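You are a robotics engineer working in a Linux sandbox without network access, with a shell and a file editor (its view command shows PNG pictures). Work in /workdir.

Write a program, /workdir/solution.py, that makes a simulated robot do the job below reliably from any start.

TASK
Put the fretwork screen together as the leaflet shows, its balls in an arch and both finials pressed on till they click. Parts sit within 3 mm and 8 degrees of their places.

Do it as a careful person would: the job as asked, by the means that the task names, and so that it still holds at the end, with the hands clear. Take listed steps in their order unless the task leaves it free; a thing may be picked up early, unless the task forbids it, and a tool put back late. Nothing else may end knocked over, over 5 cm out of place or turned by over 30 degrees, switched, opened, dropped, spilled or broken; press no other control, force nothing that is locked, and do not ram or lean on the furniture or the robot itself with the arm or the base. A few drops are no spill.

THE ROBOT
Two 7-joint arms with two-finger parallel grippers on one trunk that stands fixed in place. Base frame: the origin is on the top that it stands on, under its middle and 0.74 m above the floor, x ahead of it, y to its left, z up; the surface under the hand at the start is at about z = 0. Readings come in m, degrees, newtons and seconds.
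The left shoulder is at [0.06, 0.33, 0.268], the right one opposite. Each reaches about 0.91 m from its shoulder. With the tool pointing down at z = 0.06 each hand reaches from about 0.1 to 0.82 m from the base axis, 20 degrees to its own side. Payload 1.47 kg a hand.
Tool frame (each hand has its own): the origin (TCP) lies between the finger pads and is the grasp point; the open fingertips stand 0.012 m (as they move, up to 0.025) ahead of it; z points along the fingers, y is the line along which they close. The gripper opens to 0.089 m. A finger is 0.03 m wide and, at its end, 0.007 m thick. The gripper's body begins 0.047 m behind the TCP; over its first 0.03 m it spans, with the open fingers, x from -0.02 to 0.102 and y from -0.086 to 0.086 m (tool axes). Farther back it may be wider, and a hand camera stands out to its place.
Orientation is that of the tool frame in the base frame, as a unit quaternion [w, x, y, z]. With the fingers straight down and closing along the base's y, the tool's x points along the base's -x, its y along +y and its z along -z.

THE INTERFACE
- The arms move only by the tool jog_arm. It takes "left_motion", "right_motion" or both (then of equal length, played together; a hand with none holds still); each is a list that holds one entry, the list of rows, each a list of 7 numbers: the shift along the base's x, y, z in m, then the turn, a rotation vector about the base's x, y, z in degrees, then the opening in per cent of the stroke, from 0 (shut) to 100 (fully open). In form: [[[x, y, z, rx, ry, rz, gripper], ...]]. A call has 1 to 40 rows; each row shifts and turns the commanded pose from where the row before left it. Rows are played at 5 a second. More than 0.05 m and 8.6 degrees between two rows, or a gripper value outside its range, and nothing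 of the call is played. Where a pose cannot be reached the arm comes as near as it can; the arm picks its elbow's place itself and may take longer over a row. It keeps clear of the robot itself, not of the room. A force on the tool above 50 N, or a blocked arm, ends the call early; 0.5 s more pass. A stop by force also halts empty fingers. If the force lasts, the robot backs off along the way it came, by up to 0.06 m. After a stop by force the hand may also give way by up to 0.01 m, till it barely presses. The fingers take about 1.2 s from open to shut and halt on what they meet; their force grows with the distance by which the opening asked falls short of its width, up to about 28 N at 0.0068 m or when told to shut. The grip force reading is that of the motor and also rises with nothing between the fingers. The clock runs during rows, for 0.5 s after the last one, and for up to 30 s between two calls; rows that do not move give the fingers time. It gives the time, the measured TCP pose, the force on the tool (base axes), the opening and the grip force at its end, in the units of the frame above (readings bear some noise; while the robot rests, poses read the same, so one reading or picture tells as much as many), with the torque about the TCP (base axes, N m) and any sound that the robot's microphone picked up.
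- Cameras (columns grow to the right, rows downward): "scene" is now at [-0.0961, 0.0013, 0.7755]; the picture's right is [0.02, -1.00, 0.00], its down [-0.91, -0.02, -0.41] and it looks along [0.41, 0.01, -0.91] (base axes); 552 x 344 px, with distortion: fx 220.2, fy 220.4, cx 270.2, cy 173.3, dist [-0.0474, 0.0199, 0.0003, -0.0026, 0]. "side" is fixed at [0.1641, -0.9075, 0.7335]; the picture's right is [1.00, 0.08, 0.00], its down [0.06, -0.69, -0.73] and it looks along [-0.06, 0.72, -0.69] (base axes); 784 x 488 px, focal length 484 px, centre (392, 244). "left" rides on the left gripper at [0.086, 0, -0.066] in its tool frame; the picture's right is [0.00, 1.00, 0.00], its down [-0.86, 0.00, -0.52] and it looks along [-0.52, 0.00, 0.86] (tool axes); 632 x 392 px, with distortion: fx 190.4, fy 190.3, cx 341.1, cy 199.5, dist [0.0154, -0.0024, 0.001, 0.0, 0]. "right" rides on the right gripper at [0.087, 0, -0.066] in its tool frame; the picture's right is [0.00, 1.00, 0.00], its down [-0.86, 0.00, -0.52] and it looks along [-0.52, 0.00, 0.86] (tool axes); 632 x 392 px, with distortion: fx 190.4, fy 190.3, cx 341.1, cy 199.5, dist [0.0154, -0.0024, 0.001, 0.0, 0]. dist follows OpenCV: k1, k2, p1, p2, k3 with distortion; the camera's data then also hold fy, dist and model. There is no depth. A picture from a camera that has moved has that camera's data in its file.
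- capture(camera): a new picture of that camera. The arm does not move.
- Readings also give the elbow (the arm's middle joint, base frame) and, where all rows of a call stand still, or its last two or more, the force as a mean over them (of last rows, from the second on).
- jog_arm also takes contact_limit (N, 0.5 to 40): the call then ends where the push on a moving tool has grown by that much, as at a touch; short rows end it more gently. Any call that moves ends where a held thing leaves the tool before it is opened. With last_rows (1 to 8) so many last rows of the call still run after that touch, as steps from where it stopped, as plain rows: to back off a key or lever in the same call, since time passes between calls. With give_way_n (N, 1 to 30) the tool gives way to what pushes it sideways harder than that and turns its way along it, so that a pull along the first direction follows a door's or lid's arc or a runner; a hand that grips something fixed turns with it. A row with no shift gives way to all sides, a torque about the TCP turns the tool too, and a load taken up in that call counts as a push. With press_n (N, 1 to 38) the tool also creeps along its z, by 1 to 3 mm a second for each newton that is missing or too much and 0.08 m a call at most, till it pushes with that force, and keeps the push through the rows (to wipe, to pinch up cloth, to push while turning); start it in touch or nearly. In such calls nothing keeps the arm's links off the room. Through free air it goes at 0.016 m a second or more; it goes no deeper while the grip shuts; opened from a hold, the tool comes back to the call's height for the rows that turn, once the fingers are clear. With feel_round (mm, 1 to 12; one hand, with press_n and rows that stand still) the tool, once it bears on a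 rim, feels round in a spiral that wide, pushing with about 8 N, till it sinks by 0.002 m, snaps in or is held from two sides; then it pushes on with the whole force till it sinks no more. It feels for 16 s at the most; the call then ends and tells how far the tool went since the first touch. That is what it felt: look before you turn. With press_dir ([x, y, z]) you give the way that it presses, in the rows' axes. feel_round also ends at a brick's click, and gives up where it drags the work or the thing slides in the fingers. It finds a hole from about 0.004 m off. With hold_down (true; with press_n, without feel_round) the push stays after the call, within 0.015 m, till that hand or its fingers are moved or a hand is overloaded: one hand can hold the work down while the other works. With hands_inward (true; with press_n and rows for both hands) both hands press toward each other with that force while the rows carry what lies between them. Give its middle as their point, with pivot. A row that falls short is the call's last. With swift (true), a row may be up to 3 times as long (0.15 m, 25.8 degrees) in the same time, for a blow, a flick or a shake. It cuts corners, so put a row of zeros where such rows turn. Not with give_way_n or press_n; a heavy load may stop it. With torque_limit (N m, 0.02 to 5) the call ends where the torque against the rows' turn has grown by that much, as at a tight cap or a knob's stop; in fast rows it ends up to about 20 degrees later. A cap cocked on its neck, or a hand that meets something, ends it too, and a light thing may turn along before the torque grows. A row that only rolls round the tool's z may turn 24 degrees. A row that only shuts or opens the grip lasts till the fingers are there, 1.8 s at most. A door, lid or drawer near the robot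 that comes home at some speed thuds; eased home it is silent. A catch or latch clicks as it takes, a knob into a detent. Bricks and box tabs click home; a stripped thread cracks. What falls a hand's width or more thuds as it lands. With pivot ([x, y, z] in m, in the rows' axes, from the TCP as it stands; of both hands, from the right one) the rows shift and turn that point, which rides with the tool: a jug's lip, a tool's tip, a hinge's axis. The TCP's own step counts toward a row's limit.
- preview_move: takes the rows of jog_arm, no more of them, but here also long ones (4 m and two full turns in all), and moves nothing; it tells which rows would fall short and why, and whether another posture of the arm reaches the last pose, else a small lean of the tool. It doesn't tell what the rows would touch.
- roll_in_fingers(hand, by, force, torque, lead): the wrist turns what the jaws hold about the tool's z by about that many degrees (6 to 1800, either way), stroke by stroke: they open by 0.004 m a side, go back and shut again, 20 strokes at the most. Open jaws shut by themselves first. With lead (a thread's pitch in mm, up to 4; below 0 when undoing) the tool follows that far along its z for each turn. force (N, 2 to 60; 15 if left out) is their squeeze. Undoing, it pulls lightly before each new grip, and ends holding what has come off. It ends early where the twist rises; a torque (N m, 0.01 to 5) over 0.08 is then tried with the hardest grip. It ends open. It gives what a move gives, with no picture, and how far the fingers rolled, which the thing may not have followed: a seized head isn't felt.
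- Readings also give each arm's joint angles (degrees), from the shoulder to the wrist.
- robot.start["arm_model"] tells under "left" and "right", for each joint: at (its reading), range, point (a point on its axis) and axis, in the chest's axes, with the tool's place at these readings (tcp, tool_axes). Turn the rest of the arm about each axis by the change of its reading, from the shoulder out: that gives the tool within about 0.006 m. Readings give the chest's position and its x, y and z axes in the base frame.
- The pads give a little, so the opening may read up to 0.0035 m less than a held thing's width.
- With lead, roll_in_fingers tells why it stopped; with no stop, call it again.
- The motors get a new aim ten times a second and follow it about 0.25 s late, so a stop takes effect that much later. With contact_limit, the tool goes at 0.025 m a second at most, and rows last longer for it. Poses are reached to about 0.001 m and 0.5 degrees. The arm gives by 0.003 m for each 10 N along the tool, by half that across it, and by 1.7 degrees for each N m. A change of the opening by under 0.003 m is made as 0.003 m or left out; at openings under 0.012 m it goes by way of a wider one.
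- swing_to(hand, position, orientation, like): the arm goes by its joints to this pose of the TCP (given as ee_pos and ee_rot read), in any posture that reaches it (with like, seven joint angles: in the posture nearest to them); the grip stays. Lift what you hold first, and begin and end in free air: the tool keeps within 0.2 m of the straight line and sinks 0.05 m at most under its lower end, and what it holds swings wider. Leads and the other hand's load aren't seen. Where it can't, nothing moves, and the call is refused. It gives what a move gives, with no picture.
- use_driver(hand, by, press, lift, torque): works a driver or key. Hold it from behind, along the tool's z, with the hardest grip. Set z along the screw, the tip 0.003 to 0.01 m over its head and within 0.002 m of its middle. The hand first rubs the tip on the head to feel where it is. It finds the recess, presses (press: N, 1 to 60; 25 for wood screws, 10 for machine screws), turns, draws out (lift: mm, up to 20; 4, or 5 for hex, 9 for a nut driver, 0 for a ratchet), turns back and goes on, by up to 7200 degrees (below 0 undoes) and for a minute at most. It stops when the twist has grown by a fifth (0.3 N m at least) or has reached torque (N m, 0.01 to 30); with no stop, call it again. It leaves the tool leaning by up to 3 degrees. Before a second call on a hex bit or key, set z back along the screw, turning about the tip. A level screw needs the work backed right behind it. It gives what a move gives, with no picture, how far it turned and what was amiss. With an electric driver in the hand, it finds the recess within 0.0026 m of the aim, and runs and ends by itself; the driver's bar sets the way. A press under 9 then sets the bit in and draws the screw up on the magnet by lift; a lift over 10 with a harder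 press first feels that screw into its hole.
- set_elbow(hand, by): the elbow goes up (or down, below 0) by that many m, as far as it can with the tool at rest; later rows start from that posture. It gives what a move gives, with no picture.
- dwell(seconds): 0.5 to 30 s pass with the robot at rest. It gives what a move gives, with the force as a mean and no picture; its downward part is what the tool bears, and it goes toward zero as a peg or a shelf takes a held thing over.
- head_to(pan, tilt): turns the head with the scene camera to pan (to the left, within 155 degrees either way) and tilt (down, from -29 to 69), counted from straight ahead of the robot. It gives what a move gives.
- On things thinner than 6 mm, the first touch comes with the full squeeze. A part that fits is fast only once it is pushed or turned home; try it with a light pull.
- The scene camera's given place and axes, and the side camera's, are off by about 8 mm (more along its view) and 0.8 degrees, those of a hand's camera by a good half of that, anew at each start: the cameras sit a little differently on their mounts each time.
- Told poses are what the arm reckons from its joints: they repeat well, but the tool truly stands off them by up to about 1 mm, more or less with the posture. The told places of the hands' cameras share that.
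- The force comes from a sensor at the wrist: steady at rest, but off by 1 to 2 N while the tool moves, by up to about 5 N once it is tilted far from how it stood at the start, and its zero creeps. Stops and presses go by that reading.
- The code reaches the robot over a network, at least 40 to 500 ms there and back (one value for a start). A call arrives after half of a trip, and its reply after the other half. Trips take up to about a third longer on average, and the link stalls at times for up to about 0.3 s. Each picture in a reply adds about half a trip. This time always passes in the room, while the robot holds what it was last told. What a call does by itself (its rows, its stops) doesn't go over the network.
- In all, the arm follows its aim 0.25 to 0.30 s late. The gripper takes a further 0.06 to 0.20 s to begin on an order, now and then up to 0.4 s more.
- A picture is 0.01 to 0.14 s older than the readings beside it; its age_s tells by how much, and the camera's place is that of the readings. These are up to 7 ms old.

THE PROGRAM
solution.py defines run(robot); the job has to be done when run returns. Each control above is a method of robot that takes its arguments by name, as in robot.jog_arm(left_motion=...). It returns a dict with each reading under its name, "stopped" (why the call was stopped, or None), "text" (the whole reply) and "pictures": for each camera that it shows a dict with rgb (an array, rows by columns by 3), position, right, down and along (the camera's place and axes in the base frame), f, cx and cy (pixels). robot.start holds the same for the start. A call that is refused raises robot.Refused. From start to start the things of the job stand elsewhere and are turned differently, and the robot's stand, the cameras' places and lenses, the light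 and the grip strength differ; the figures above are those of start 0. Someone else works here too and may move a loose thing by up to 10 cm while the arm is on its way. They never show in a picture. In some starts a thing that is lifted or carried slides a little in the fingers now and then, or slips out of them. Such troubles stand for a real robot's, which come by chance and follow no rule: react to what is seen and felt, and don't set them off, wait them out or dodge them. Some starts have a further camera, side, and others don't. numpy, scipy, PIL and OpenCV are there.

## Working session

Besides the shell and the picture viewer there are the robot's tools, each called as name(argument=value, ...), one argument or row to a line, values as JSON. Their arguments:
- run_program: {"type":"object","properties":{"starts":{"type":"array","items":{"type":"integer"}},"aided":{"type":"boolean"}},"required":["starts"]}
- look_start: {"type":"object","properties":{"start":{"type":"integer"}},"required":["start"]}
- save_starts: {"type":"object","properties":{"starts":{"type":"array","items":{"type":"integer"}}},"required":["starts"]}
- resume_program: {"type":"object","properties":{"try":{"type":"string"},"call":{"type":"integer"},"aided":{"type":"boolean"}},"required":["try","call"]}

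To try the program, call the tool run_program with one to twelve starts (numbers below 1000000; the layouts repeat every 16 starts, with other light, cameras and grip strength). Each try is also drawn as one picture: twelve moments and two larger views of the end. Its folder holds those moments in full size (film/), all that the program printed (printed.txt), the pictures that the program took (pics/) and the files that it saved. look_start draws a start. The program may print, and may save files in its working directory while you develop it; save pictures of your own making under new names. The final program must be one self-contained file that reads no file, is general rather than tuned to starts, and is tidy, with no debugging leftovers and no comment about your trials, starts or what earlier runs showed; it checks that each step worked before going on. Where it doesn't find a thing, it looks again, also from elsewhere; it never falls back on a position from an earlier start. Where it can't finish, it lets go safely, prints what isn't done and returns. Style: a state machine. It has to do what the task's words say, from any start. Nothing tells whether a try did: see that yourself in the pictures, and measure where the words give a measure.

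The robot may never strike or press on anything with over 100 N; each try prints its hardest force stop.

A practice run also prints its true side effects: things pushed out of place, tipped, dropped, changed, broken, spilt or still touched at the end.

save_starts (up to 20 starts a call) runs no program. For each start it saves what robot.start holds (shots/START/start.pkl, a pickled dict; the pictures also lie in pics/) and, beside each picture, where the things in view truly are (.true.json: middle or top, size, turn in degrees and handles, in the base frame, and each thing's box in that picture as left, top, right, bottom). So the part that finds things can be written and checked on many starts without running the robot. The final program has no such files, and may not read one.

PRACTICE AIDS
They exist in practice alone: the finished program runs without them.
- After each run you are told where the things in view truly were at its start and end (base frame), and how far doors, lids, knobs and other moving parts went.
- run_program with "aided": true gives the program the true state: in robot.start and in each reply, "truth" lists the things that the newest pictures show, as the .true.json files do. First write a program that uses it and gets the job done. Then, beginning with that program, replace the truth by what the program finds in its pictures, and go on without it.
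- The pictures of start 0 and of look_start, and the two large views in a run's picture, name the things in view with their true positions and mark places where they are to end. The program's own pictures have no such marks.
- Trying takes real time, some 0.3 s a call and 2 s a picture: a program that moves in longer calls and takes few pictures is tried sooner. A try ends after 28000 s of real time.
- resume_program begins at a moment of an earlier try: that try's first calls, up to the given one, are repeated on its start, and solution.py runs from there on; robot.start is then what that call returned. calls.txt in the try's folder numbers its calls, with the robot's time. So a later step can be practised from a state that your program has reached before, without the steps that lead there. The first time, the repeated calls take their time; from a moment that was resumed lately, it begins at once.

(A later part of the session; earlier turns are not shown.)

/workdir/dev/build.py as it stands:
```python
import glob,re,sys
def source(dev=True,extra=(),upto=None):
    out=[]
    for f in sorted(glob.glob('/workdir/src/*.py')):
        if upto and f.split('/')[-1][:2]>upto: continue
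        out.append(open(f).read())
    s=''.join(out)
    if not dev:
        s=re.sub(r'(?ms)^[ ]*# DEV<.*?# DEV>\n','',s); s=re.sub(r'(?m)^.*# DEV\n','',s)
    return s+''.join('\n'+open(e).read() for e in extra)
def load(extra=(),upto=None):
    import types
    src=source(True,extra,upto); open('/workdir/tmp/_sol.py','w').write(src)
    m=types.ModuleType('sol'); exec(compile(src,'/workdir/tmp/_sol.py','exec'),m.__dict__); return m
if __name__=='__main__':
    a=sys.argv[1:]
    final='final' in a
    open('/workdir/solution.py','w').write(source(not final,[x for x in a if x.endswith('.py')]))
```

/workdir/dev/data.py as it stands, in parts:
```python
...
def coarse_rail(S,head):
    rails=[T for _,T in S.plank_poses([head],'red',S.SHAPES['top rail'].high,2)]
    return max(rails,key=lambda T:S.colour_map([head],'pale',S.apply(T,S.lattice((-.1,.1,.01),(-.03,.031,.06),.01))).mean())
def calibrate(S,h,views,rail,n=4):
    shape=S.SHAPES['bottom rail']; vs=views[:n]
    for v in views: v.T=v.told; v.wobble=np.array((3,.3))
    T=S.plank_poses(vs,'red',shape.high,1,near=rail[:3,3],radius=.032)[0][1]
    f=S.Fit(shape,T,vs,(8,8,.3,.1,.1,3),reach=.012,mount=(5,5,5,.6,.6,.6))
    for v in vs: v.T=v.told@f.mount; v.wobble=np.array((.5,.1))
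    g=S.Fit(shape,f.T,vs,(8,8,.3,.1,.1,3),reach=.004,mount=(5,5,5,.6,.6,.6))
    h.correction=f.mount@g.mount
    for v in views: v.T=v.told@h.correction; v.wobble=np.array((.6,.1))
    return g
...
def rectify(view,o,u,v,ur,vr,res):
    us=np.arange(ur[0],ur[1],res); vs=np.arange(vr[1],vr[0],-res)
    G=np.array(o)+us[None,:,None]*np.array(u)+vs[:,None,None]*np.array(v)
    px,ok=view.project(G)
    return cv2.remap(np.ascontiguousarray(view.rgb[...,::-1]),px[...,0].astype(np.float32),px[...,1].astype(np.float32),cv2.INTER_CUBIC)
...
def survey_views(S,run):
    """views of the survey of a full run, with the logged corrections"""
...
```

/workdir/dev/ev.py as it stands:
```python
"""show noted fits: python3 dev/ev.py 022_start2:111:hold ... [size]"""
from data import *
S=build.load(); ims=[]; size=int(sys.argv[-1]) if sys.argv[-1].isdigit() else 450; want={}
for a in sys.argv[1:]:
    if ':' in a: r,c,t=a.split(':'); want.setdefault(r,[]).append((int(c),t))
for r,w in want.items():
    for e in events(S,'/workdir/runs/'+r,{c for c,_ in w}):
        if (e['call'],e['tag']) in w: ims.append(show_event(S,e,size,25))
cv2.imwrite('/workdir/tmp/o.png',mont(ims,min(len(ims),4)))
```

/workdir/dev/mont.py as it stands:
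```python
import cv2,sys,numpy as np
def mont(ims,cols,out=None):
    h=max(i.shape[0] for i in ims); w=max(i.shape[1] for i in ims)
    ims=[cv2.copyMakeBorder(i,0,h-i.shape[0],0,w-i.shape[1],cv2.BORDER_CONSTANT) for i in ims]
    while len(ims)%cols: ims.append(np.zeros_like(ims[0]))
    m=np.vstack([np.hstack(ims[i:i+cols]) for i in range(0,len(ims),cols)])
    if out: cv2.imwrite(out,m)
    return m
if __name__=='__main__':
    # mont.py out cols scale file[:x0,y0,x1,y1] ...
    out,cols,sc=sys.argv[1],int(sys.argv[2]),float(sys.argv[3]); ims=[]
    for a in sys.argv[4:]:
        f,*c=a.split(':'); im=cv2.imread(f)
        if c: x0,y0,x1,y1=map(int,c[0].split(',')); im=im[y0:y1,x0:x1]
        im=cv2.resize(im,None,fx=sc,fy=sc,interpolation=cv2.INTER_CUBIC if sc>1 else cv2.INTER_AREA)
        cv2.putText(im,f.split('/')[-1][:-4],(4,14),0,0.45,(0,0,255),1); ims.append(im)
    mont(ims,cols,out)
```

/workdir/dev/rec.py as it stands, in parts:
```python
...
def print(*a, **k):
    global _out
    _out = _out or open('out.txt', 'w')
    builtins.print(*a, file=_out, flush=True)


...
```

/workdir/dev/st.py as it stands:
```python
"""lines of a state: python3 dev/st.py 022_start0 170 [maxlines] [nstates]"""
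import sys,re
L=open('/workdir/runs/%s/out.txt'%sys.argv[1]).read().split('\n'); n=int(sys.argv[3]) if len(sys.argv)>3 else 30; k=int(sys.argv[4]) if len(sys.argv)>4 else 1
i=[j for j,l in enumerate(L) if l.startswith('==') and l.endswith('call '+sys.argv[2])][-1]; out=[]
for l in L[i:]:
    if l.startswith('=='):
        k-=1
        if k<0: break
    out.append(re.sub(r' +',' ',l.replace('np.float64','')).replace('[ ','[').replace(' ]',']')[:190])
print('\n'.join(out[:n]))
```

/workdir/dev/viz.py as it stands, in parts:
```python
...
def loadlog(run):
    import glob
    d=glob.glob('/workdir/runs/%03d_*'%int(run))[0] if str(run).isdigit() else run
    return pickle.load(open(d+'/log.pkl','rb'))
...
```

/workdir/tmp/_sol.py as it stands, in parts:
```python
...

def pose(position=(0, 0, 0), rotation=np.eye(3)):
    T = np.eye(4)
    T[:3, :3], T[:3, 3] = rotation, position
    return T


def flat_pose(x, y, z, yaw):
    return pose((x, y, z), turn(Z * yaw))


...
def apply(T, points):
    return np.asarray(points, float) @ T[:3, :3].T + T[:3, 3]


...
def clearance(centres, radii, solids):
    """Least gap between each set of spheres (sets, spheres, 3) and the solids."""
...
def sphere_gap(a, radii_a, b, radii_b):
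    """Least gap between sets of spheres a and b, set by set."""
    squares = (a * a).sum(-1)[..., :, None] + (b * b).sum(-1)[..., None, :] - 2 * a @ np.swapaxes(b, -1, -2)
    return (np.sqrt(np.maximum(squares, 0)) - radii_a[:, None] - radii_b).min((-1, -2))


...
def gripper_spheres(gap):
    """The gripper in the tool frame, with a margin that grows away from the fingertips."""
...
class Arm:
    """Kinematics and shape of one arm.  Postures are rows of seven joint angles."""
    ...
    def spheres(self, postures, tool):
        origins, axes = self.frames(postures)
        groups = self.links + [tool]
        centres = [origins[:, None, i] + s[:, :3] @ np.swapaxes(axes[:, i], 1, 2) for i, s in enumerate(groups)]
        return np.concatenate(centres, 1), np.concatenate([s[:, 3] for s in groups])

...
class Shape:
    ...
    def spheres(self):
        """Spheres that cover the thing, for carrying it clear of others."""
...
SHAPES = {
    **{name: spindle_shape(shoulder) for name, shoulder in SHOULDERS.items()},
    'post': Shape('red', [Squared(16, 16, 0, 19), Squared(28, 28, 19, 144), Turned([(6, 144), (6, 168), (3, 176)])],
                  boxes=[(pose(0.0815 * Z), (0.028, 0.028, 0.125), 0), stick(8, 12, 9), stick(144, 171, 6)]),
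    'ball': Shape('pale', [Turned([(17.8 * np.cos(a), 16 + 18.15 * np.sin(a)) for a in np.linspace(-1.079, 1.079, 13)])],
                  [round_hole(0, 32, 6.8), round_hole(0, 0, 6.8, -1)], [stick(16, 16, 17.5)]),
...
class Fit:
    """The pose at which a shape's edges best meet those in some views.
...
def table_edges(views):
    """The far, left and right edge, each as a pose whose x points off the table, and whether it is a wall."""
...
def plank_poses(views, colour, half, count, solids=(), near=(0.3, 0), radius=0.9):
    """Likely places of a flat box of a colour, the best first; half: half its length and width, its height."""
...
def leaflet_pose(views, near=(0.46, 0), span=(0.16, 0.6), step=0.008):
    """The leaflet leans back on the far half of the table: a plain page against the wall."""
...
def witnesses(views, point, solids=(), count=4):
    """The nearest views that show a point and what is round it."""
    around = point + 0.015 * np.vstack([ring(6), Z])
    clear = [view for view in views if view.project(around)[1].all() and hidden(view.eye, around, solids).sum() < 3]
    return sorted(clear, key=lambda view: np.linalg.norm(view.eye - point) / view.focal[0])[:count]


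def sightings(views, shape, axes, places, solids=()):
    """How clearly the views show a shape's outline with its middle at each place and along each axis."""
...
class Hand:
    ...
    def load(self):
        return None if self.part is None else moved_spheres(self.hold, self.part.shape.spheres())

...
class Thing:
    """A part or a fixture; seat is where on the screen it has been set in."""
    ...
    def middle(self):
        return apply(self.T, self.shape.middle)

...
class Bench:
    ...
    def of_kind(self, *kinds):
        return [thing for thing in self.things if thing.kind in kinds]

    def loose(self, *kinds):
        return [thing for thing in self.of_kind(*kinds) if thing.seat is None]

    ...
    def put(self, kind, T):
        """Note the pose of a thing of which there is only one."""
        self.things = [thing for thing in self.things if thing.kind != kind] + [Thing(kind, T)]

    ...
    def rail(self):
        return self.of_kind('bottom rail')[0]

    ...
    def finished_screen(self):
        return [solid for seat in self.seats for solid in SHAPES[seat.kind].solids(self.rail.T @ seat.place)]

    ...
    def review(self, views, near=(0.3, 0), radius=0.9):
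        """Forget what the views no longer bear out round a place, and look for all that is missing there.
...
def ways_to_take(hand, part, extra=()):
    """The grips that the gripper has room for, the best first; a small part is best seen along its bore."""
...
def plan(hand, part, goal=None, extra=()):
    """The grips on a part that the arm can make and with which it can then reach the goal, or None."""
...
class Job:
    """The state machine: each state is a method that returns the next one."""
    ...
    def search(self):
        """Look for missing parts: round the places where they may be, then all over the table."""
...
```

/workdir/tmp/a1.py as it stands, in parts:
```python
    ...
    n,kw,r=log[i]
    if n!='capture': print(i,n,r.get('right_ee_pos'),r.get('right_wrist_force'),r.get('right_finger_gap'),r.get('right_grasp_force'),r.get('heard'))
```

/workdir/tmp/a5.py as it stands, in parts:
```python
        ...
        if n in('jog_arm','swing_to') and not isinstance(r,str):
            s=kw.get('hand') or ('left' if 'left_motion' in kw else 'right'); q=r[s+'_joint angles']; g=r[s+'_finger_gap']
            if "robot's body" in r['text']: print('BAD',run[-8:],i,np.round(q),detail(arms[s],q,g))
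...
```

```bash
cd /workdir; for s in 1 2; do grep -E "TAP|hold|set " runs/023_start$s/out.txt | cut -c1-120 | sed -E 's/, \[[^]]*\]\)/)/; s/ +/ /g' | awk '{printf "%s;",$0} END{print ""}' | sed 's/TAP//g' | cut -c1-3800; done
```

```text
 set post cost 0 drop 0.000 tool z [-0.26 -0. -0.97] x [ 0.97 0. -0.26] q [30. 27. 50. 93. -6. 72. 80.]; hold post q0.74 q0.74 n119 gap 0.0281 moved [-0.2 -0.4 -0.5] turned [-0.2 -0.2 0. ]; 0 0 14 [-0. 0.2] ([-0.3, -0.2, 7.9], [0.3, 0.3, -0.7]); -1 0 14 [-1.3 -0.7] ([-0.9, -0.1, 7.7], [-0.1, 0.2, -0.6]); 1 0 14 [1.4 0.2] ([0.6, 0.2, 7.8], [-2.0, 0.3, -0.1]); -2 0 14 [-2.2 -0.2] ([-1.5, -0.1, 15.7], [0.2, 0.1, -1.0]); 2 0 14 [ 2.4 -0.1] ([2.0, -0.4, 16.5], [-0.7, 0.2, 0.1]); -3 0 14 [-3.4 0.2] ([-3.0, 0.0, 18.3], [-0.2, 0.6, 0.9]); 3 0 14 [ 3.1 -0.1] ([2.1, -1.1, 15.2], [-0.8, 0.2, -1.1]); -4 0 14 [-3.9 -1. ] ([-3.9, -1.0, 18.4], [-0.1, 0.1, 0.6]); 4 0 14 [4.6 0.9] ([3.7, 0.1, 18.4], [-0.2, 0.1, -0.2]); 0 -1 14 [ 0.3 -0.8] ([0.1, -0.6, 7.6], [0.2, 0.3, -0.7]); 0 1 14 [-0. 1.3] ([0.1, 0.9, 8.0], [-0.1, -0.7, -0.4]); 0 -2 14 [ 0.3 -1.8] ([-0.2, -2.3, 16.1], [0.4, 1.0, 0.9]); 0 2 14 [0.9 1.8] ([-0.2, 1.8, 7.9], [-0.3, -1.4, -0.5]); 0 -3 14 [ 0.1 -2.6] ([-0.0, -2.8, 8.5], [0.3, 1.2, -1.2]); 0 3 14 [0.3 2.7] ([-0.4, 3.3, 18.3], [0.0, 0.1, 0.1]); 0 -4 14 [-0.2 -4.5] ([0.3, -4.4, 17.9], [-0.1, 1.1, 0.4]); 0 4 14 [-0.1 3.8] ([0.1, 3.5, 18.0], [0.1, 0.3, 0.8]); hold post q0.66 q0.66 n116 gap 0.0281 moved [-0.2 0.1 -0.2] turned [ 0.5 -0.2 -0.2]; -2 0 6 [-2.3 0.1] ([-1.3, -0.4, 7.6], [0.9, 0.4, -0.4]); -2 0 6 [-1.7 -0.5] ([-1.9, 0.4, 8.1], [0.5, -0.2, -0.4]); -2 0 6 [-2. -0.8] ([-2.0, -0.2, 14.9], [0.2, 0.6, -1.1]); circle8 ([-1.5, -0.9, -1.0], [0.5, 1.2, 5.1]); -2 0 6 [-2.5 0.2] ([-1.8, -0.1, 7.5], [-0.5, 0.3, -0.5]); hold post q0.65 q0.65 n119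 gap 0.0281 moved [ 0. -0. -0.3] turned [-0.1 0.5 0.1]; 2 0 6 [2.2 0. ] ([1.7, 0.1, 17.9], [-0.2, 0.4, 0.7]); give ([1.2, -0.8, 18.0], [-1.0, 0.9, 9.4]); 2 0 6 [2.6 0. ] ([1.3, -0.7, 18.0], [-0.2, 0.4, 0.1]); circle4 ([1.8, -1.5, 16.1], [-2.0, -0.6, 3.1]); 2 0 6 [ 2.1 -0.3] ([1.2, -0.5, 14.6], [-2.1, 0.2, -1.0]); circle8 ([2.1, -1.5, -1.2], [-2.6, 2.0, 5.4]); 2 0 6 [ 1.8 -1. ] ([1.9, 0.4, 7.7], [0.0, -0.3, -0.6]); hold post q0.63 q0.63 n119 gap 0.0281 moved [-0.2 -0. 0. ] turned [-0. -0.8 0. ]; 0 -2 6 [-0.2 -1.6] ([0.3, -2.1, 16.8], [-0.3, 0.0, -0.4]); give ([-0.5, -1.7, -1.2], [0.0, 0.4, 9.7]); 0 -2 6 [-0.3 -1.4] ([0.1, -1.9, 17.7], [0.0, 0.0, 0.3]); circle4 ([-0.2, -1.6, 8.0], [-0.1, 0.2, -0.9]); 0 -2 6 [-0. -2.] ([-0.1, -2.0, 7.8], [-0.1, 0.7, -0.5]); 0 -2 6 [-0.3 -2.6] ([-0.0, -1.8, 7.2], [0.0, 0.1, -0.5]); hold post q0.63 q0.63 n120 gap 0.0281 moved [ 0.1 0. -0.1] turned [ 0.1 0.4 -0. ]; -3 0 6 [-3.2 0.3] ([-3.2, -0.6, 17.8], [-0.4, 0.3, 0.6]); give ([-1.5, -0.9, 17.5], [0.7, 0.0, 9.6]); -3 0 6 [-2.9 -0.2] ([-3.1, -0.2, 17.8], [-0.1, 0.4, 0.5]); circle4 ([-3.0, -0.3, 5.5], [-0.3, 0.0, -0.7]); -3 0 6 [-3.1 0.1] ([-3.0, -0.6, 7.6], [0.0, 0.0, -0.4]); -3 0 6 [-3.1 -0.3] ([-2.8, -0.2, 7.4], [-0.1, 0.4, -0.7]); hold post q0.62 q0.62 n119 gap 0.0281 moved [ 0.1 -0. -0.4] turned [-0.1 1.3 0.1]; 3 0 6 [ 2.7 -0.1] ([2.9, 0.0, 17.2], [-0.2, 0.1, 0.7]); give ([3.4, -0.7, 17.4], [-0.7, 1.0, 8.9]); 3 0 6 [2.7 0.3] ([3.3, 0.2, 17.6], [0.1, 0.5, 0.6]); circle4 ([3.4, 0.0, 17.6], [-0.1, -0.2, 0.6]); 3 0 6 [ 3.2 -0.1] ([3.2, -0.3, 17.2], [0.0, 0.8, 0.6]); circle8 ([3.6, -1.3, 17.2], [-0.1, 0.4, 5.9]); 3 0 6 [ 3.2 -0.2] ([3.1, -0.6, 17.5], [0.3, 0.8, 0.7]); rock ([2.8, -2.1, 17.2], [0.0, 0.8, 5.7]); hold post q0.63 q0.63 n114 gap 0.0281 moved [-0.1 0. -0.1] turned [ 0. 0.2 -0. ];
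 set post cost 0 drop -0.000 tool z [-0.26 -0. -0.97] x [ 0.97 0. -0.26] q [67. 43. 11. 58. 7. 84. 75.]; hold post q0.75 q0.75 n114 gap 0.0281 moved [-0. -0.3 0.1] turned [-0.3 -0.1 0.1]; 0 0 14 [-0.5 -0. ] ([0.2, -0.5, 15.5], [-1.6, 1.7, 9.4]); -1 0 14 [-1. -0.3] ([-0.8, 0.1, 7.7], [0.0, -0.2, -0.3]); 1 0 14 [ 1.3 -0. ] ([0.8, -0.4, 15.6], [-1.1, 1.9, 9.2]); -2 0 14 [-1.8 -0.2] ([-2.2, 0.3, 8.4], [-0.1, 0.0, -0.5]); 2 0 14 [1.3 0.2] ([2.3, 0.3, 18.1], [0.2, 0.7, 1.4]); -3 0 14 [-2.8 0.3] ([-2.3, -0.0, 8.1], [0.9, 0.0, -0.4]); 3 0 14 [ 3.6 -0.1] ([3.2, -0.1, 18.0], [-0.1, 0.6, 0.9]); -4 0 14 [-4. 0.7] ([-3.8, -0.3, 7.6], [1.9, 0.1, -0.8]); 4 0 14 [4.8 0.8] ([3.8, -0.5, 17.7], [0.2, 0.0, 0.4]); 0 -1 14 [-0.5 -0.7] ([0.2, -1.4, 17.8], [-0.2, 0.4, 1.0]); 0 1 14 [0.5 1. ] ([-1.3, 0.6, 8.2], [-1.4, -0.9, 0.2]); 0 -2 14 [ 0.6 -2. ] ([-0.4, -2.1, 16.4], [-0.4, 3.7, 11.4]); 0 2 14 [-0.1 1.8] ([-0.5, 1.7, 8.2], [-1.1, -1.6, 0.1]); 0 -3 14 [-0.8 -2.8] ([1.0, -3.8, 17.7], [-0.3, 2.4, 12.3]); 0 3 14 [0. 2.5] ([-0.1, 2.4, 17.8], [-1.1, 1.5, 11.7]); 0 -4 14 [-0.2 -4.4] ([0.4, -4.9, 17.7], [-0.2, 0.5, 0.7]); 0 4 14 [-0.6 4.3] ([0.8, 4.0, 17.5], [-0.4, 3.1, 11.4]); hold post q0.65 q0.65 n112 gap 0.0281 moved [-0.3 0.2 -0.3] turned [ 0.6 0.3 -0.2]; 0 0 6 [ 0.1 -0.5] ([-0.1, 0.4, 7.4], [-0.5, -0.2, -0.8]); 0 0 6 [ 0.2 -0.4] ([-0.2, -0.0, 8.7], [-0.1, 0.0, -0.5]); 0 0 6 [0.4 0.2] ([-0.3, 0.1, 8.5], [-0.8, -0.2, 0.0]); 0 0 6 [-0.3 -0.3] ([-0.4, -1.1, 14.6], [-0.2, 0.0, -0.4]); rock ([0.2, -1.4, -1.5], [-0.8, 2.0, 5.9]); hold post q0.69 q0.69 n111 gap 0.0281 moved [-0.1 -0. 0.1] turned [-0.1 -0.4 0. ]; 1 0 6 [1.4 0.4] ([0.9, 0.2, 7.7], [-0.7, -0.2, -0.1]); 1 0 6 [1.7 0.4] ([0.6, 0.1, 7.9], [0.0, 0.2, -0.3]); 1 0 6 [1.5 0.2] ([0.3, 0.1, 14.5], [-0.2, 0.1, -0.5]); circle8 ([0.9, -1.2, -1.5], [-0.6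, 1.6, 6.7]); 1 0 6 [ 1.6 -0.2] ([0.6, -0.1, 8.6], [0.0, -0.7, -0.9]); hold post q0.70 q0.70 n113 gap 0.0281 moved [-0.1 0. -0.2] turned [-0. -0.3 0. ]; 0 -1 6 [ 0.1 -1.5] ([0.0, -0.3, 14.1], [-0.2, 0.2, -1.0]); give ([0.0, -0.9, -1.5], [-0.6, 0.6, 9.1]); 0 -1 6 [ 0.2 -1.1] ([0.3, -0.5, 13.9], [0.0, -0.2, -0.5]); circle4 ([0.0, -1.0, -1.4], [-0.8, -0.2, 1.3]); 0 -1 6 [ 0.6 -0.8] ([-0.3, -1.1, 14.3], [0.0, 0.1, -0.4]); circle8 ([-0.9, -1.6, -1.5], [-1.1, 1.5, 6.3]); 0 -1 6 [-0.3 -1. ] ([0.3, -0.9, 13.4], [-0.2, -0.2, -0.7]); rock ([0.6, -1.1, -1.6], [-0.6, 1.9, 5.8]); hold post q0.70 q0.70 n110 gap 0.0281 moved [ 0.1 -0. -0.2] turned [-0. -0.1 0. ]; 2 0 6 [1.5 0.8] ([1.9, 0.4, 14.5], [-0.2, -0.3, -0.4]); give ([1.7, -0.1, -1.6], [-0.7, 0.5, 9.0]); 2 0 6 [2.3 0.1] ([1.6, -0.1, 15.3], [-0.5, 0.3, 0.0]); circle4 ([2.8, -0.0, -1.0], [0.0, -0.1, -0.6]); 2 0 6 [ 2.6 -0.4] ([1.3, -0.8, 7.9], [-0.1, -0.6, -0.5]); 2 0 6 [ 2.1 -1.1] ([2.1, 0.1, 7.7], [0.1, -0.2, -0.4]); hold post q0.70 q0.70 n110 gap 0.0281 moved [ 0.1 -0. 0.1] turned [-0.1 -1. 0. ]; 0 -2 6 [ 0. -2.1] ([0.4, -2.0, 15.1], [0.4, 0.3, -0.3]); give ([0.1, -0.6, -1.8], [0.0, 0.9, 9.0]); 0 -2 6 [ 0.7 -3.2] ([0.3, -2.2, 16.9], [0.0, -0.2, 0.5]); circle4 ([0.5, -2.0, 7.5], [-0.1, -0.1, -0.6]); 0 -2 6 [ 0.5 -2.5] ([0.0, -1.8, 7.6], [0.0, 0.0, -0.5]); 0 -2 6 [-0.1 -1.5] ([-0.3, -1.8, 7.7], [0.0, 0.0, -0.6]); hold post q0.65 q0.65 n115 gap 0.0281 moved [-0.1 0. -0.5] turned [ 0.2 1.1 -0.1];
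```

```bash
cd /workdir; python3 dev/st.py 022_start0 330 8;python3 dev/errs.py 022_start0 330 366 | cut -c1-120; python3 dev/st.py 022_start9 251 8; python3 dev/errs.py 022_start9 251 258; python3 dev/st.py 022_start3 273 8; python3 dev/errs.py 022_start3 273 280; python3 dev/st.py 022_start4 230 4
```

```text
== fetch ('ball', -0.05) clock 652.9 cpu 99 call 330
 take ball right style (-45, 1) cost 352 opening 0.057 yaw 151 q [7. -15. -6. 167. 22. 69. -164.]
 sight ball q0.97 n77 moved [-0.3 1.9 0.2] turned [0.9 -1.5 -0.3]
 sight ball q0.94 n153 moved [0. -0.1 0.5] turned [0.8 -3.3 -0.2]
Setback: the fingers closed to 0.0000 m on the ball
330 check ball [0.1906 0.0492 0.0951] err [0.6 0.2 1.1] tilt 0.1 0 yaw -59.8 85.0
334 sight ball [ 0.128  -0.218   0.0161] err [-0.   1.   0.1] tilt 2.8 0 yaw -0.3 -135.0
336 sight ball [ 0.128  -0.2182  0.0167] err [0.  0.8 0.7] tilt 3.4 0 yaw -0.5 -135.0
361 sight ball [ 0.1264 -0.2162  0.0162] err [0.4 0.8 0.2] tilt 2.6 0 yaw -0.1 -134.0
363 sight ball [ 0.1266 -0.2162  0.0167] err [0.6 0.8 0.7] tilt 3.6 0 yaw -0.9 -134.0
== fetch ('ball', 0.0) clock 456.4 cpu 88 call 251
 take ball right style (-15, 0) cost 172 opening 0.057 yaw -165 q [-24. -23. 7. 161. -7. 55. 152.]
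 sight ball q0.72 n78 moved [-0.8 0.3 0.7] turned [-0. 0.1 -0.3]
 stopped: stopped in row 14 (right hand): the force on the tool changed by as much as was asked; the commanded pose now lies on the row's line, as far along as the tool got [0.2656 -0.4324 0
Setback: something is in the way of the ball
256 sight ball [ 0.2613 -0.4332  0.0292] err [-0.7  0.8  1.2] tilt 0.6 0 yaw -0.3 -113.0
== fetch ('ball', 0.0) clock 488.4 cpu 96 call 273
 take ball right style (-15, 0) cost 171 opening 0.057 yaw -180 q [11. 9. 26. 131. 6. 51. -147.]
 sight ball q0.00 n77 moved [-0.1 -0.1 -0.] turned [0. 0. 0.]
Setback: the ball is no longer where it was
279 sight ball [ 0.3495 -0.0598  0.0155] err [34.5 53.2 -0.5] tilt 1.7 0 yaw -0.0 -73.0Traceback (most recent call last):
  File "/workdir/dev/st.py", line 4, in <module>
    i=[j for j,l in enumerate(L) if l.startswith('==') and l.endswith('call '+sys.argv[2])][-1]; out=[]
      ~~~~~~~~~~~~~~~~~~~~~~~~~~~~~~~~~~~~~~~~~~~~~~~~~~~~~~~~~~~~~~~~~~~~~~~~~~~~~~~~~~~~~^^^^
IndexError: list index out of range
```

```bash
cd /workdir; cat > dev/calls.py <<'E'
"""python3 dev/calls.py 022_start0 334 339"""
from viz import *
import re
log=[x for x in loadlog('/workdir/runs/'+sys.argv[1]) if x[0]!='note']
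for i in range(int(sys.argv[2]),int(sys.argv[3])+1):
    n,kw,r=log[i]
    if n=='capture': print(i,'cap'); continue
    s=kw.get('hand') or ('left' if 'left_motion' in kw else 'right')
    rows=np.array(kw[s+'_motion'][0]) if n=='jog_arm' else None
    what='%d rows sum %s g%.0f %s'%(len(rows),rows[:,:6].sum(0).round(4),rows[-1,6],{k:v for k,v in kw.items() if 'motion' not in k}) if rows is not None else 'to %s like %s'%(np.round(kw.get('position',0),3),np.round(kw.get('like',0)))
    if isinstance(r,str): print(i,n,s,what,'REFUSED',r[:150]); continue
    m=re.search(r'\((row \d+: [^)]*)\)',r['text'])
    print(re.sub(' +',' ','%d %s %s %s -> %s gap %s F %s q %s %s %s %s'%(i,n[:3],s[0],what,r[s+'_ee_pos'],r[s+'_finger_gap'],r[s+'_wrist_force'],np.round(r[s+'_joint angles']).astype(int),(r['stopped'] or '')[:110],m.group(1) if m else '',r.get('heard') or '')).replace('[ ','['))
E
cd dev; python3 calls.py 022_start0 335 339; python3 calls.py 022_start9 255 257; python3 calls.py 022_start9 334 335;  python3 calls.py 022_start2 345 346; python3 calls.py 022_start1 420 422; python3 calls.py 022_start1 511 512; cd ..; python3 dev/ev.py 022_start4:235:sight 022_start4:237:sight 022_start0:336:sight 022_start9:256:sight 380
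```

```text
335 jog r 14 rows sum [-0.036 0.022 -0.0433 0.2762 1.2568 -0.1907] g64 {'contact_limit': 5.0} -> [0.1525, -0.2325, 0.0454] gap 0.0572 F [0.1, -0.2, 0.3] q [10 -11 -4 170 27 62 -166] row 9: the arm would meet the robot's body; short by 0.004 m and 0.0 degrees 
336 cap
337 jog r 4 rows sum [-0.0133 0.0078 -0.0158 0.302 -0.0299 -0.4046] g64 {} -> [0.1528, -0.2325, 0.0455] gap 0.0572 F [0.0, -0.2, 0.3] q [10 -11 -4 170 27 62 -166] row 1: the arm would meet the robot's body; short by 0.007 m and 0.0 degrees 
338 jog r 4 rows sum [-0.0136 0.0078 -0.0159 0.1998 -0.002 -0.3622] g64 {} -> [0.1528, -0.2325, 0.0455] gap 0.0572 F [0.1, -0.3, 0.3] q [10 -11 -4 170 27 62 -166] row 1: the arm would meet the robot's body; short by 0.007 m and 0.0 degrees 
339 jog r 2 rows sum [0. 0. 0. 0. 0. 0.] g0 {} -> [0.1527, -0.2325, 0.0454] gap 0.0 F [0.1, -0.3, 0.3] q [10 -11 -4 170 28 62 -166] 
255 jog r 1 rows sum [0. 0. 0. 0. 0. 0.] g64 {} -> [0.2806, -0.4277, 0.1007] gap 0.0569 F [-0.1, -0.7, -0.5] q [-24 -23 7 161 -7 55 152] 
256 cap
257 jog r 14 rows sum [-0.0157 -0.0046 -0.0576 0.4625 -0.2518 -0.5834] g64 {'contact_limit': 5.0} -> [0.2656, -0.4324, 0.0438] gap 0.0569 F [-0.4, -0.6, 0.6] q [-27 -15 7 166 -10 41 154] stopped in row 14 (right hand): the force on the tool changed by as much as was asked; the commanded pose now 
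334 jog r 2 rows sum [0. 0. 0. 0. 0. 0.] g64 {} -> [0.1943, -0.1312, 0.1818] gap 0.0577 F [-0.2, -0.5, -0.6] q [2 -49 51 149 26 82 134] 
335 jog r 19 rows sum [-0.0662 -0.4535 -0.0897 14.5021 -5.1145 -76.2977] g64 {} -> [0.1617, -0.3531, 0.2722] gap 0.0577 F [0.1, -0.1, -0.5] q [-12 -73 4 155 -1 106 131] row 8: the arm would meet the robot's body; short by 0.005 m and 1.0 degrees 
345 jog r 27 rows sum [0.0587 0.3906 0.156 0.4937 0.0536 105.6228] g0 {} -> [0.1455, -0.3631, 0.3078] gap 0.0348 F [-1.1, 1.6, -1.3] q [-37 -67 26 147 -2 114 118] row 14: the arm would meet the robot's body; short by 0.021 m and 6.0 degrees 
346 jog r 4 rows sum [0. 0. 0. 0. 0. 0.] g0 {} -> [0.1457, -0.3634, 0.3077] gap 0.0348 F [-1.0, 1.5, -1.0] q [-37 -67 26 147 -2 114 118] 
420 jog r 24 rows sum [0.0698 0.3563 0.1551 -0.0147 -0.0105 45.7705] g0 {} -> [0.145, -0.3793, 0.2586] gap 0.0347 F [0.5, 0.5, 1.6] q [2 -58 -25 151 -7 112 -152] row 11: the arm would meet the robot's body; short by 0.025 m and 3.0 degrees 
421 jog r 4 rows sum [0. 0. 0. 0. 0. 0.] g0 {} -> [0.1449, -0.3794, 0.2585] gap 0.0347 F [0.5, 0.3, 1.5] q [2 -58 -25 151 -7 112 -152] 
422 jog r 11 rows sum [0.0547 0.279 -0.0406 -0.1073 -0.182 35.9458] g0 {} -> [0.2009, -0.1004, 0.2182] gap 0.0347 F [0.8, 1.1, 1.6] q [11 -24 27 139 26 89 -153] 
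511 swi r to [0.353 0.011 0.185] like [0. 19. 30. 112. 37. 81. 68.] -> [0.4214, -0.1003, 0.0587] gap 0.0 F [0.7, 0.3, 0.5] q [-27 22 58 133 -26 43 80] stopped (right hand): the held thing left the tool; the commanded pose is now the measured one 
512 jog r 4 rows sum [0. 0. 0. 0. 0. 0.] g0 {} -> [0.421, -0.0998, 0.0587] gap 0.0 F [0.5, 0.3, 0.4] q [-27 22 59 133 -26 42 80] 
```

View /workdir/tmp/o.png

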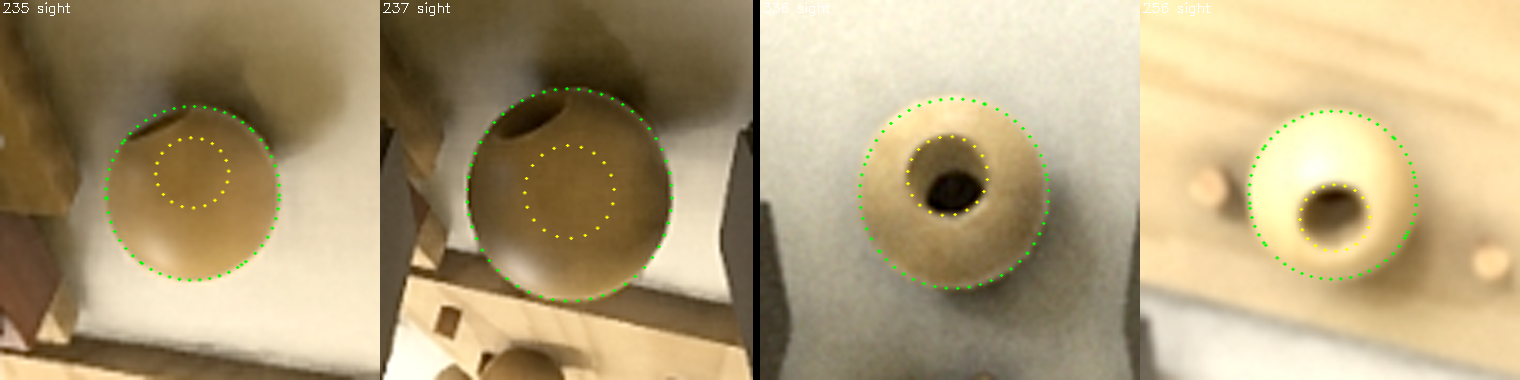

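```bash
cd /workdir; cat > tmp/own.py <<'E'
import sys; sys.path.insert(0,'/workdir/dev')
from viz import *
import glob
S=build.load(); bad=[]; good=[]
for d in sorted(glob.glob('runs/01[29]_*')+glob.glob('runs/02[2-9]_*')):
    try: log=loadlog('/workdir/'+d)
    except Exception: continue
    arms={s:S.Arm(s,log[0][2]) for s in('left','right')}
    for n,kw,r in log:
        if n=='jog_arm' and isinstance(r,dict):
            s='left' if 'left_motion' in kw else 'right'; q=np.array(r[s+'_joint angles'])*arms[s].signs
            (bad if "robot's body" in r['text'] else good).append((q,r[s+'_finger_gap'],d[5:]))
arm=arms['right']; pickle.dump((bad,good),open('tmp/own.pkl','wb'))
def pairs(q,g):
    tool=S.gripper_spheres(g); c,r=arm.spheres(q,tool); link=np.r_[arm.link_of,np.full(len(tool)-3,6),7,7,7]; link[0]=-1; link[9:12]=-2
    out={}
    for a in(-1,0,-2,1,2,3):
        for b in range(max(a+3,3) if a!=1 else 4,8): out[a,b]=S.sphere_gap(c[:,link==a],r[link==a],c[:,link==b],r[link==b])[0]
    out['mast']=S.clearance(c[:,link>0],r[link>0],S.MAST)[0]
    return out
seen=[]
G=[pairs(q,g) for q,g,_ in good[::2]]
print('good mins',{k:round(1000*min(x[k] for x in G)) for k in G[0] if min(x[k] for x in G)<.05})
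for q,g,d in bad:
    if any(np.abs(q-p).max()<3 for p in seen): continue
    seen.append(q); p=pairs(q,g); print(d,q.round().astype(int),[(k,round(1000*v)) for k,v in sorted(p.items(),key=lambda kv:kv[1])[:4]])
E
python3 tmp/own.py; grep -E "board|block" runs/022_start9/out.txt | head -5
```

```text
good mins {(-1, 6): 5, (0, 5): 35, (0, 6): 14, (0, 7): 2, (-2, 3): 43, (-2, 4): -17, (-2, 5): -25, (-2, 6): -55, (-2, 7): -38, (1, 4): -34, (1, 5): -22, (1, 6): -40, (1, 7): -23, (3, 6): 48, 'mast': -14}
019_start0 [  22  -51   37  175  175   22 -113] [((1, 4), 4), ((-2, 4), 7), ((-2, 5), 14), ((0, 5), 35)]
019_start3 [ -58  -35   16  154 -170  -60  -48] [((-2, 7), 0), ((0, 7), 12), ((-2, 6), 22), ('mast', 40)]
019_start3 [ -60  -33   18  157 -168  -55  -50] [((0, 7), 3), ((-2, 7), 6), ((-2, 6), 17), ((1, 6), 39)]
019_start8 [ -81  -36  112  153 -142  -54  140] [((-1, 6), 10), ((0, 6), 28), ('mast', 40), ((1, 4), 49)]
022_start0 [  10  -11   -4  170   27   62 -166] [((-1, 6), 26), ((0, 6), 29), ('mast', 40), ((0, 7), 57)]
022_start0 [  64  -22  -66  172    6   56 -148] [((0, 6), 29), ((-1, 6), 30), ('mast', 40), ((0, 7), 58)]
022_start1 [   2  -58  -25  151   -7  112 -152] [((-2, 6), 16), ((0, 6), 25), ((-2, 7), 39), ('mast', 40)]
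022_start2 [-37 -67  26 147  -2 114 118] [((-2, 6), 11), ((1, 6), 36), ((0, 6), 37), ('mast', 40)]
022_start9 [-12 -73   4 155  -1 106 131] [((-2, 6), 15), ((0, 6), 21), ('mast', 40), ((-2, 7), 45)]
   block 1.02 q0.74 [0.36  0.284]
   block -2.00 q0.01 [0.18  0.117]
   board 1.16 q0.75 [ 0.231 -0.46 ]
   board 0.38 q0.00 [0.355 0.28 ]
   review board [ 0.231 -0.46   0.006] q0.86
```

```bash
cd /workdir; cat >> tmp/own.py <<'E'
seen=[]
for (q,g,d),p in zip(good[::2],G):
    if min(p.values())<.022 and not any(np.abs(q-x).max()<12 for x in seen):
        seen.append(q); print('ok',d,q.round().astype(int),[(k,round(1000*v)) for k,v in sorted(p.items(),key=lambda kv:kv[1])[:3]])
E
sed -i 's/link\[9:12\]=-2/link[9:11]=-2/' tmp/own.py; python3 tmp/own.py | tail -n +2 | cut -c1-130 | tail -32
```

```text
ok 019_start8 [-33  36 126 136 -30  84   1] [('mast', 19), ((1, 4), 113), ((1, 6), 137)]
ok 019_start8 [ -56   52  146  157  -40   66 -115] [('mast', 15), ((1, 4), 80), ((1, 7), 112)]
ok 022_start0 [  27    3   48  152   14   37 -147] [('mast', 3), ((1, 4), 72), ((-2, 4), 143)]
ok 022_start0 [-10 -79  19 168  18  91  84] [((1, 6), 20), ((-2, 6), 20), ((0, 6), 37)]
ok 022_start0 [116 -36 -28 150 162 -65  -9] [((-2, 7), 22), ('mast', 40), ((0, 7), 48)]
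ok 022_start0 [118 -49 -45 150 161 -71 -88] [((-2, 6), 20), ((0, 6), 38), ('mast', 40)]
ok 022_start0 [140 -46 -39 151 152 -71  11] [((-2, 7), 21), ('mast', 40), ((0, 7), 47)]
ok 022_start0 [110 -25 -20 178 -35  55 166] [((-1, 6), 19), ((0, 6), 29), ((-2, 4), 40)]
ok 022_start0 [-40 -18  55 170  40  24 134] [((1, 4), 11), ('mast', 40), ((-2, 4), 41)]
ok 022_start1 [ 119  -16  -65  166  155  -27 -112] [((0, 6), 14), ((-1, 6), 19), ((-2, 5), 36)]
ok 022_start1 [   2  -58  -25  151   -7  112 -152] [((-2, 6), 16), ((0, 6), 25), ((-2, 7), 39)]
ok 022_start1 [ -18  -53   77  143   73   71 -104] [('mast', 16), ((1, 4), 62), ((-2, 4), 135)]
ok 022_start1 [-134  -37   91  158   41   41   98] [((1, 4), 18), ('mast', 40), ((-2, 4), 86)]
ok 022_start2 [ -4 -65  -5 168  -6  91  -6] [((-2, 6), 22), ((0, 6), 36), ('mast', 40)]
ok 022_start2 [-37 -67  26 147  -2 114 118] [((-2, 6), 12), ((1, 6), 27), ((0, 6), 37)]
ok 022_start2 [-40 -37  90 157  63  43  85] [((1, 4), 14), ('mast', 40), ((-2, 4), 77)]
ok 022_start3 [-47 -32  96 160  36  75 156] [((-1, 6), 11), ((1, 4), 12), ((0, 7), 29)]
ok 022_start3 [-68 -41 130 122 -10  59 127] [('mast', 20), ((1, 4), 155), ((3, 6), 200)]
ok 022_start3 [  6 -84 -24 168 -24  96  46] [((-2, 6), 20), ('mast', 40), ((0, 6), 46)]
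ok 022_start3 [  9 -65  10 168   7  92  -7] [((-2, 6), 21), ((1, 6), 32), ((0, 6), 39)]
ok 022_start3 [  8 -72  21 168  36  83 -95] [((1, 6), 18), ('mast', 40), ((-2, 6), 48)]
ok 022_start4 [-143   93  144  177  -35   95   94] [((1, 6), 6), ((-2, 6), 18), ((1, 4), 19)]
ok 022_start4 [-23 -17  61 166  70  34  51] [((1, 4), 0), ((-2, 4), 37), ('mast', 40)]
ok 022_start6 [-165  106  136  175  -45  109  -18] [((1, 6), -30), ((1, 5), 1), ((-2, 6), 11)]
ok 022_start6 [-150   50  143  165  -22   92   17] [((1, 6), 10), ((-2, 6), 31), ((0, 6), 35)]
ok 022_start7 [ 86 -15   2 116   1  79 -92] [('mast', 2), ((1, 4), 176), ((3, 6), 181)]
ok 022_start7 [-109  -27   81  163   53   34    5] [((1, 4), 0), ('mast', 40), ((-2, 4), 54)]
ok 022_start7 [  20  -82   23  167   23   93 -155] [((1, 7), -23), ((-2, 7), 20), ((1, 6), 37)]
ok 022_start7 [-58 -82  23 174  23  87 -71] [('mast', -9), ((1, 6), 28), ((-2, 6), 32)]
ok 022_start7 [ -24  -46   50  144 -159  -69   78] [((1, 6), -35), ((-2, 6), 19), ('mast', 40)]
ok 022_start9 [-12 -73   5 156  -1 106 131] [((-2, 6), 4), ((0, 6), 18), ((1, 6), 26)]
ok 022_start9 [-59 -21  71 164  33  36 131] [((1, 4), 13), ('mast', 40), ((-2, 4), 70)]
```

```bash
cd /workdir; python3 - <<'E'
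import pickle
out=pickle.load(open('runs/021_start0/probe.pkl','rb'))
print({t[4][:60] for t in out if 'short' not in t[4]})
E
cat > dev/state.py <<'E'
from data import *
import os,io,contextlib
def surveyed(S,run,fresh=False):
    """job with the bench as the survey of this run leaves it"""
    d='/workdir/runs/'+run; log=loadlog(d); cache='/workdir/tmp/sv_%s.pkl'%run
    class R(Fake):
        def note(s,*a): pass
    job=S.Job(R(log)); B=job.bench
    if fresh or not os.path.exists(cache):
        b,head,views,truth=survey_views(S,d); rail=coarse_rail(S,head)
        f=S.Fit(S.SHAPES['bottom rail'],S.plank_poses(views[:4],'red',S.SHAPES['bottom rail'].high,1,near=rail[:3,3],radius=.032)[0][1],views[:4],(8,8,.3,.1,.1,3),.012)
        T=f.T@S.flat_pose(0,0,0,180*(f.T[1,0]<0)); B.put('bottom rail',T); B.put('jig',T); B.edges=[(e,w,.025) for e,w in S.table_edges([head])]
        B.put('leaflet',S.leaflet_pose([head])); B.put('leaflet',S.leaflet_pose(views,B.of_kind('leaflet')[0].T[:2,3],(.045,.04),.003))
        with contextlib.redirect_stdout(io.StringIO()): B.review(views)
        pickle.dump(([(t.kind,t.T) for t in B.things],B.edges),open(cache,'wb')); job.views=views
    things,B.edges=pickle.load(open(cache,'rb')); B.things=[S.Thing(*t) for t in things]; B.surveyed=True
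    for h in job.body.hands: h.rail=B.rail.T
    return job
def build_up(S,job,step):
    B=job.bench
    for seat in B.seats:
        if seat.step<step:
            p=B.loose(seat.kind)[0]; p.T=B.rail.T@seat.place; p.seat=seat; seat.part=p; seat.home=True
E
cat > tmp/t1.py <<'E'
import sys; sys.path.insert(0,'/workdir/dev')
from state import *
S=build.load()
for run,kind,step in(('022_start1','finial',4),('022_start3','top rail',3)):
    job=surveyed(S,run); B=job.bench; print(run,'leaflet',B.of_kind('leaflet')[0].T[:3,3])
    for part in B.loose(kind):
        for extra in ((),B.finished_screen()):
            for h in job.body.hands:
                w=S.ways_to_take(h,part,extra); p=S.plan(h,part,None,extra)
                print(' ',kind,part.middle.round(3),part.T[:3,2].round(2),h.side,len(extra),len(w),sorted({x.style for x in w})[:8],p and (len(p.ways),p.bend))
job=surveyed(S,'022_start9',True); B=job.bench; board=B.of_kind('board')[0]
for yaw in(0,180):
    way=S.apply(board.T@S.flat_pose(0,0,0,yaw),np.array(S.PEGS)/1000); print(S.sightings(job.views,S.SHAPES['peg'],[S.Z],way+.005*S.Z).round(2).ravel())
print([p.T[:2,3].round(3).tolist() for p in B.of_kind('peg')])
v=S.witnesses(job.views,board.middle+.02*S.Z,(),1)[0]
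im=rectify(v,(0,0,.012),(0,-1,0),(1,0,0),(.28,.64),(.1,.36),.0005)
for p in B.of_kind('peg'): cv2.circle(im,(int((-p.T[1,3]-.28)/.0005),int((.36-p.T[0,3])/.0005)),9,(0,0,255))
cv2.imwrite('tmp/o.png',im)
E
python3 tmp/t1.py
```

```text
set()
022_start1 leaflet [ 0.455  -0.406   0.1311]
  finial [ 0.347 -0.485  0.013] [ 0.24 -0.96 -0.15] left 0 0 [] None
  finial [ 0.347 -0.485  0.013] [ 0.24 -0.96 -0.15] right 0 0 [] None
  finial [ 0.347 -0.485  0.013] [ 0.24 -0.96 -0.15] left 24 0 [] None
  finial [ 0.347 -0.485  0.013] [ 0.24 -0.96 -0.15] right 24 0 [] None
  finial [ 0.145 -0.237  0.012] [ 0.97  0.2  -0.11] left 0 8 [(-90, 0), (-90, 1), (-75, 1), (75, 1), (90, 0), (90, 1)] None
  finial [ 0.145 -0.237  0.012] [ 0.97  0.2  -0.11] right 0 8 [(-90, 0), (-90, 1), (-75, 1), (75, 1), (90, 0), (90, 1)] (1, -1)
  finial [ 0.145 -0.237  0.012] [ 0.97  0.2  -0.11] left 24 0 [] None
  finial [ 0.145 -0.237  0.012] [ 0.97  0.2  -0.11] right 24 0 [] None
022_start3 leaflet [ 0.448  -0.351   0.1311]
  top rail [ 0.26  -0.039  0.009] [-0. -0.  1.] left 0 0 [] None
  top rail [ 0.26  -0.039  0.009] [-0. -0.  1.] right 0 0 [] None
  top rail [ 0.26  -0.039  0.009] [-0. -0.  1.] left 24 0 [] None
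  top rail [ 0.26  -0.039  0.009] [-0. -0.  1.] right 24 0 [] None
[ 0.08  0.11 -0.07 -0.07 -0.13  0.14 -0.06]
[ 0.05  0.05 -0.02  0.02  0.03  0.01  0.06]
[[0.265, -0.37], [0.265, -0.43], [0.266, -0.49], [0.266, -0.55], [0.195, -0.385], [0.196, -0.46], [0.196, -0.535]]
```

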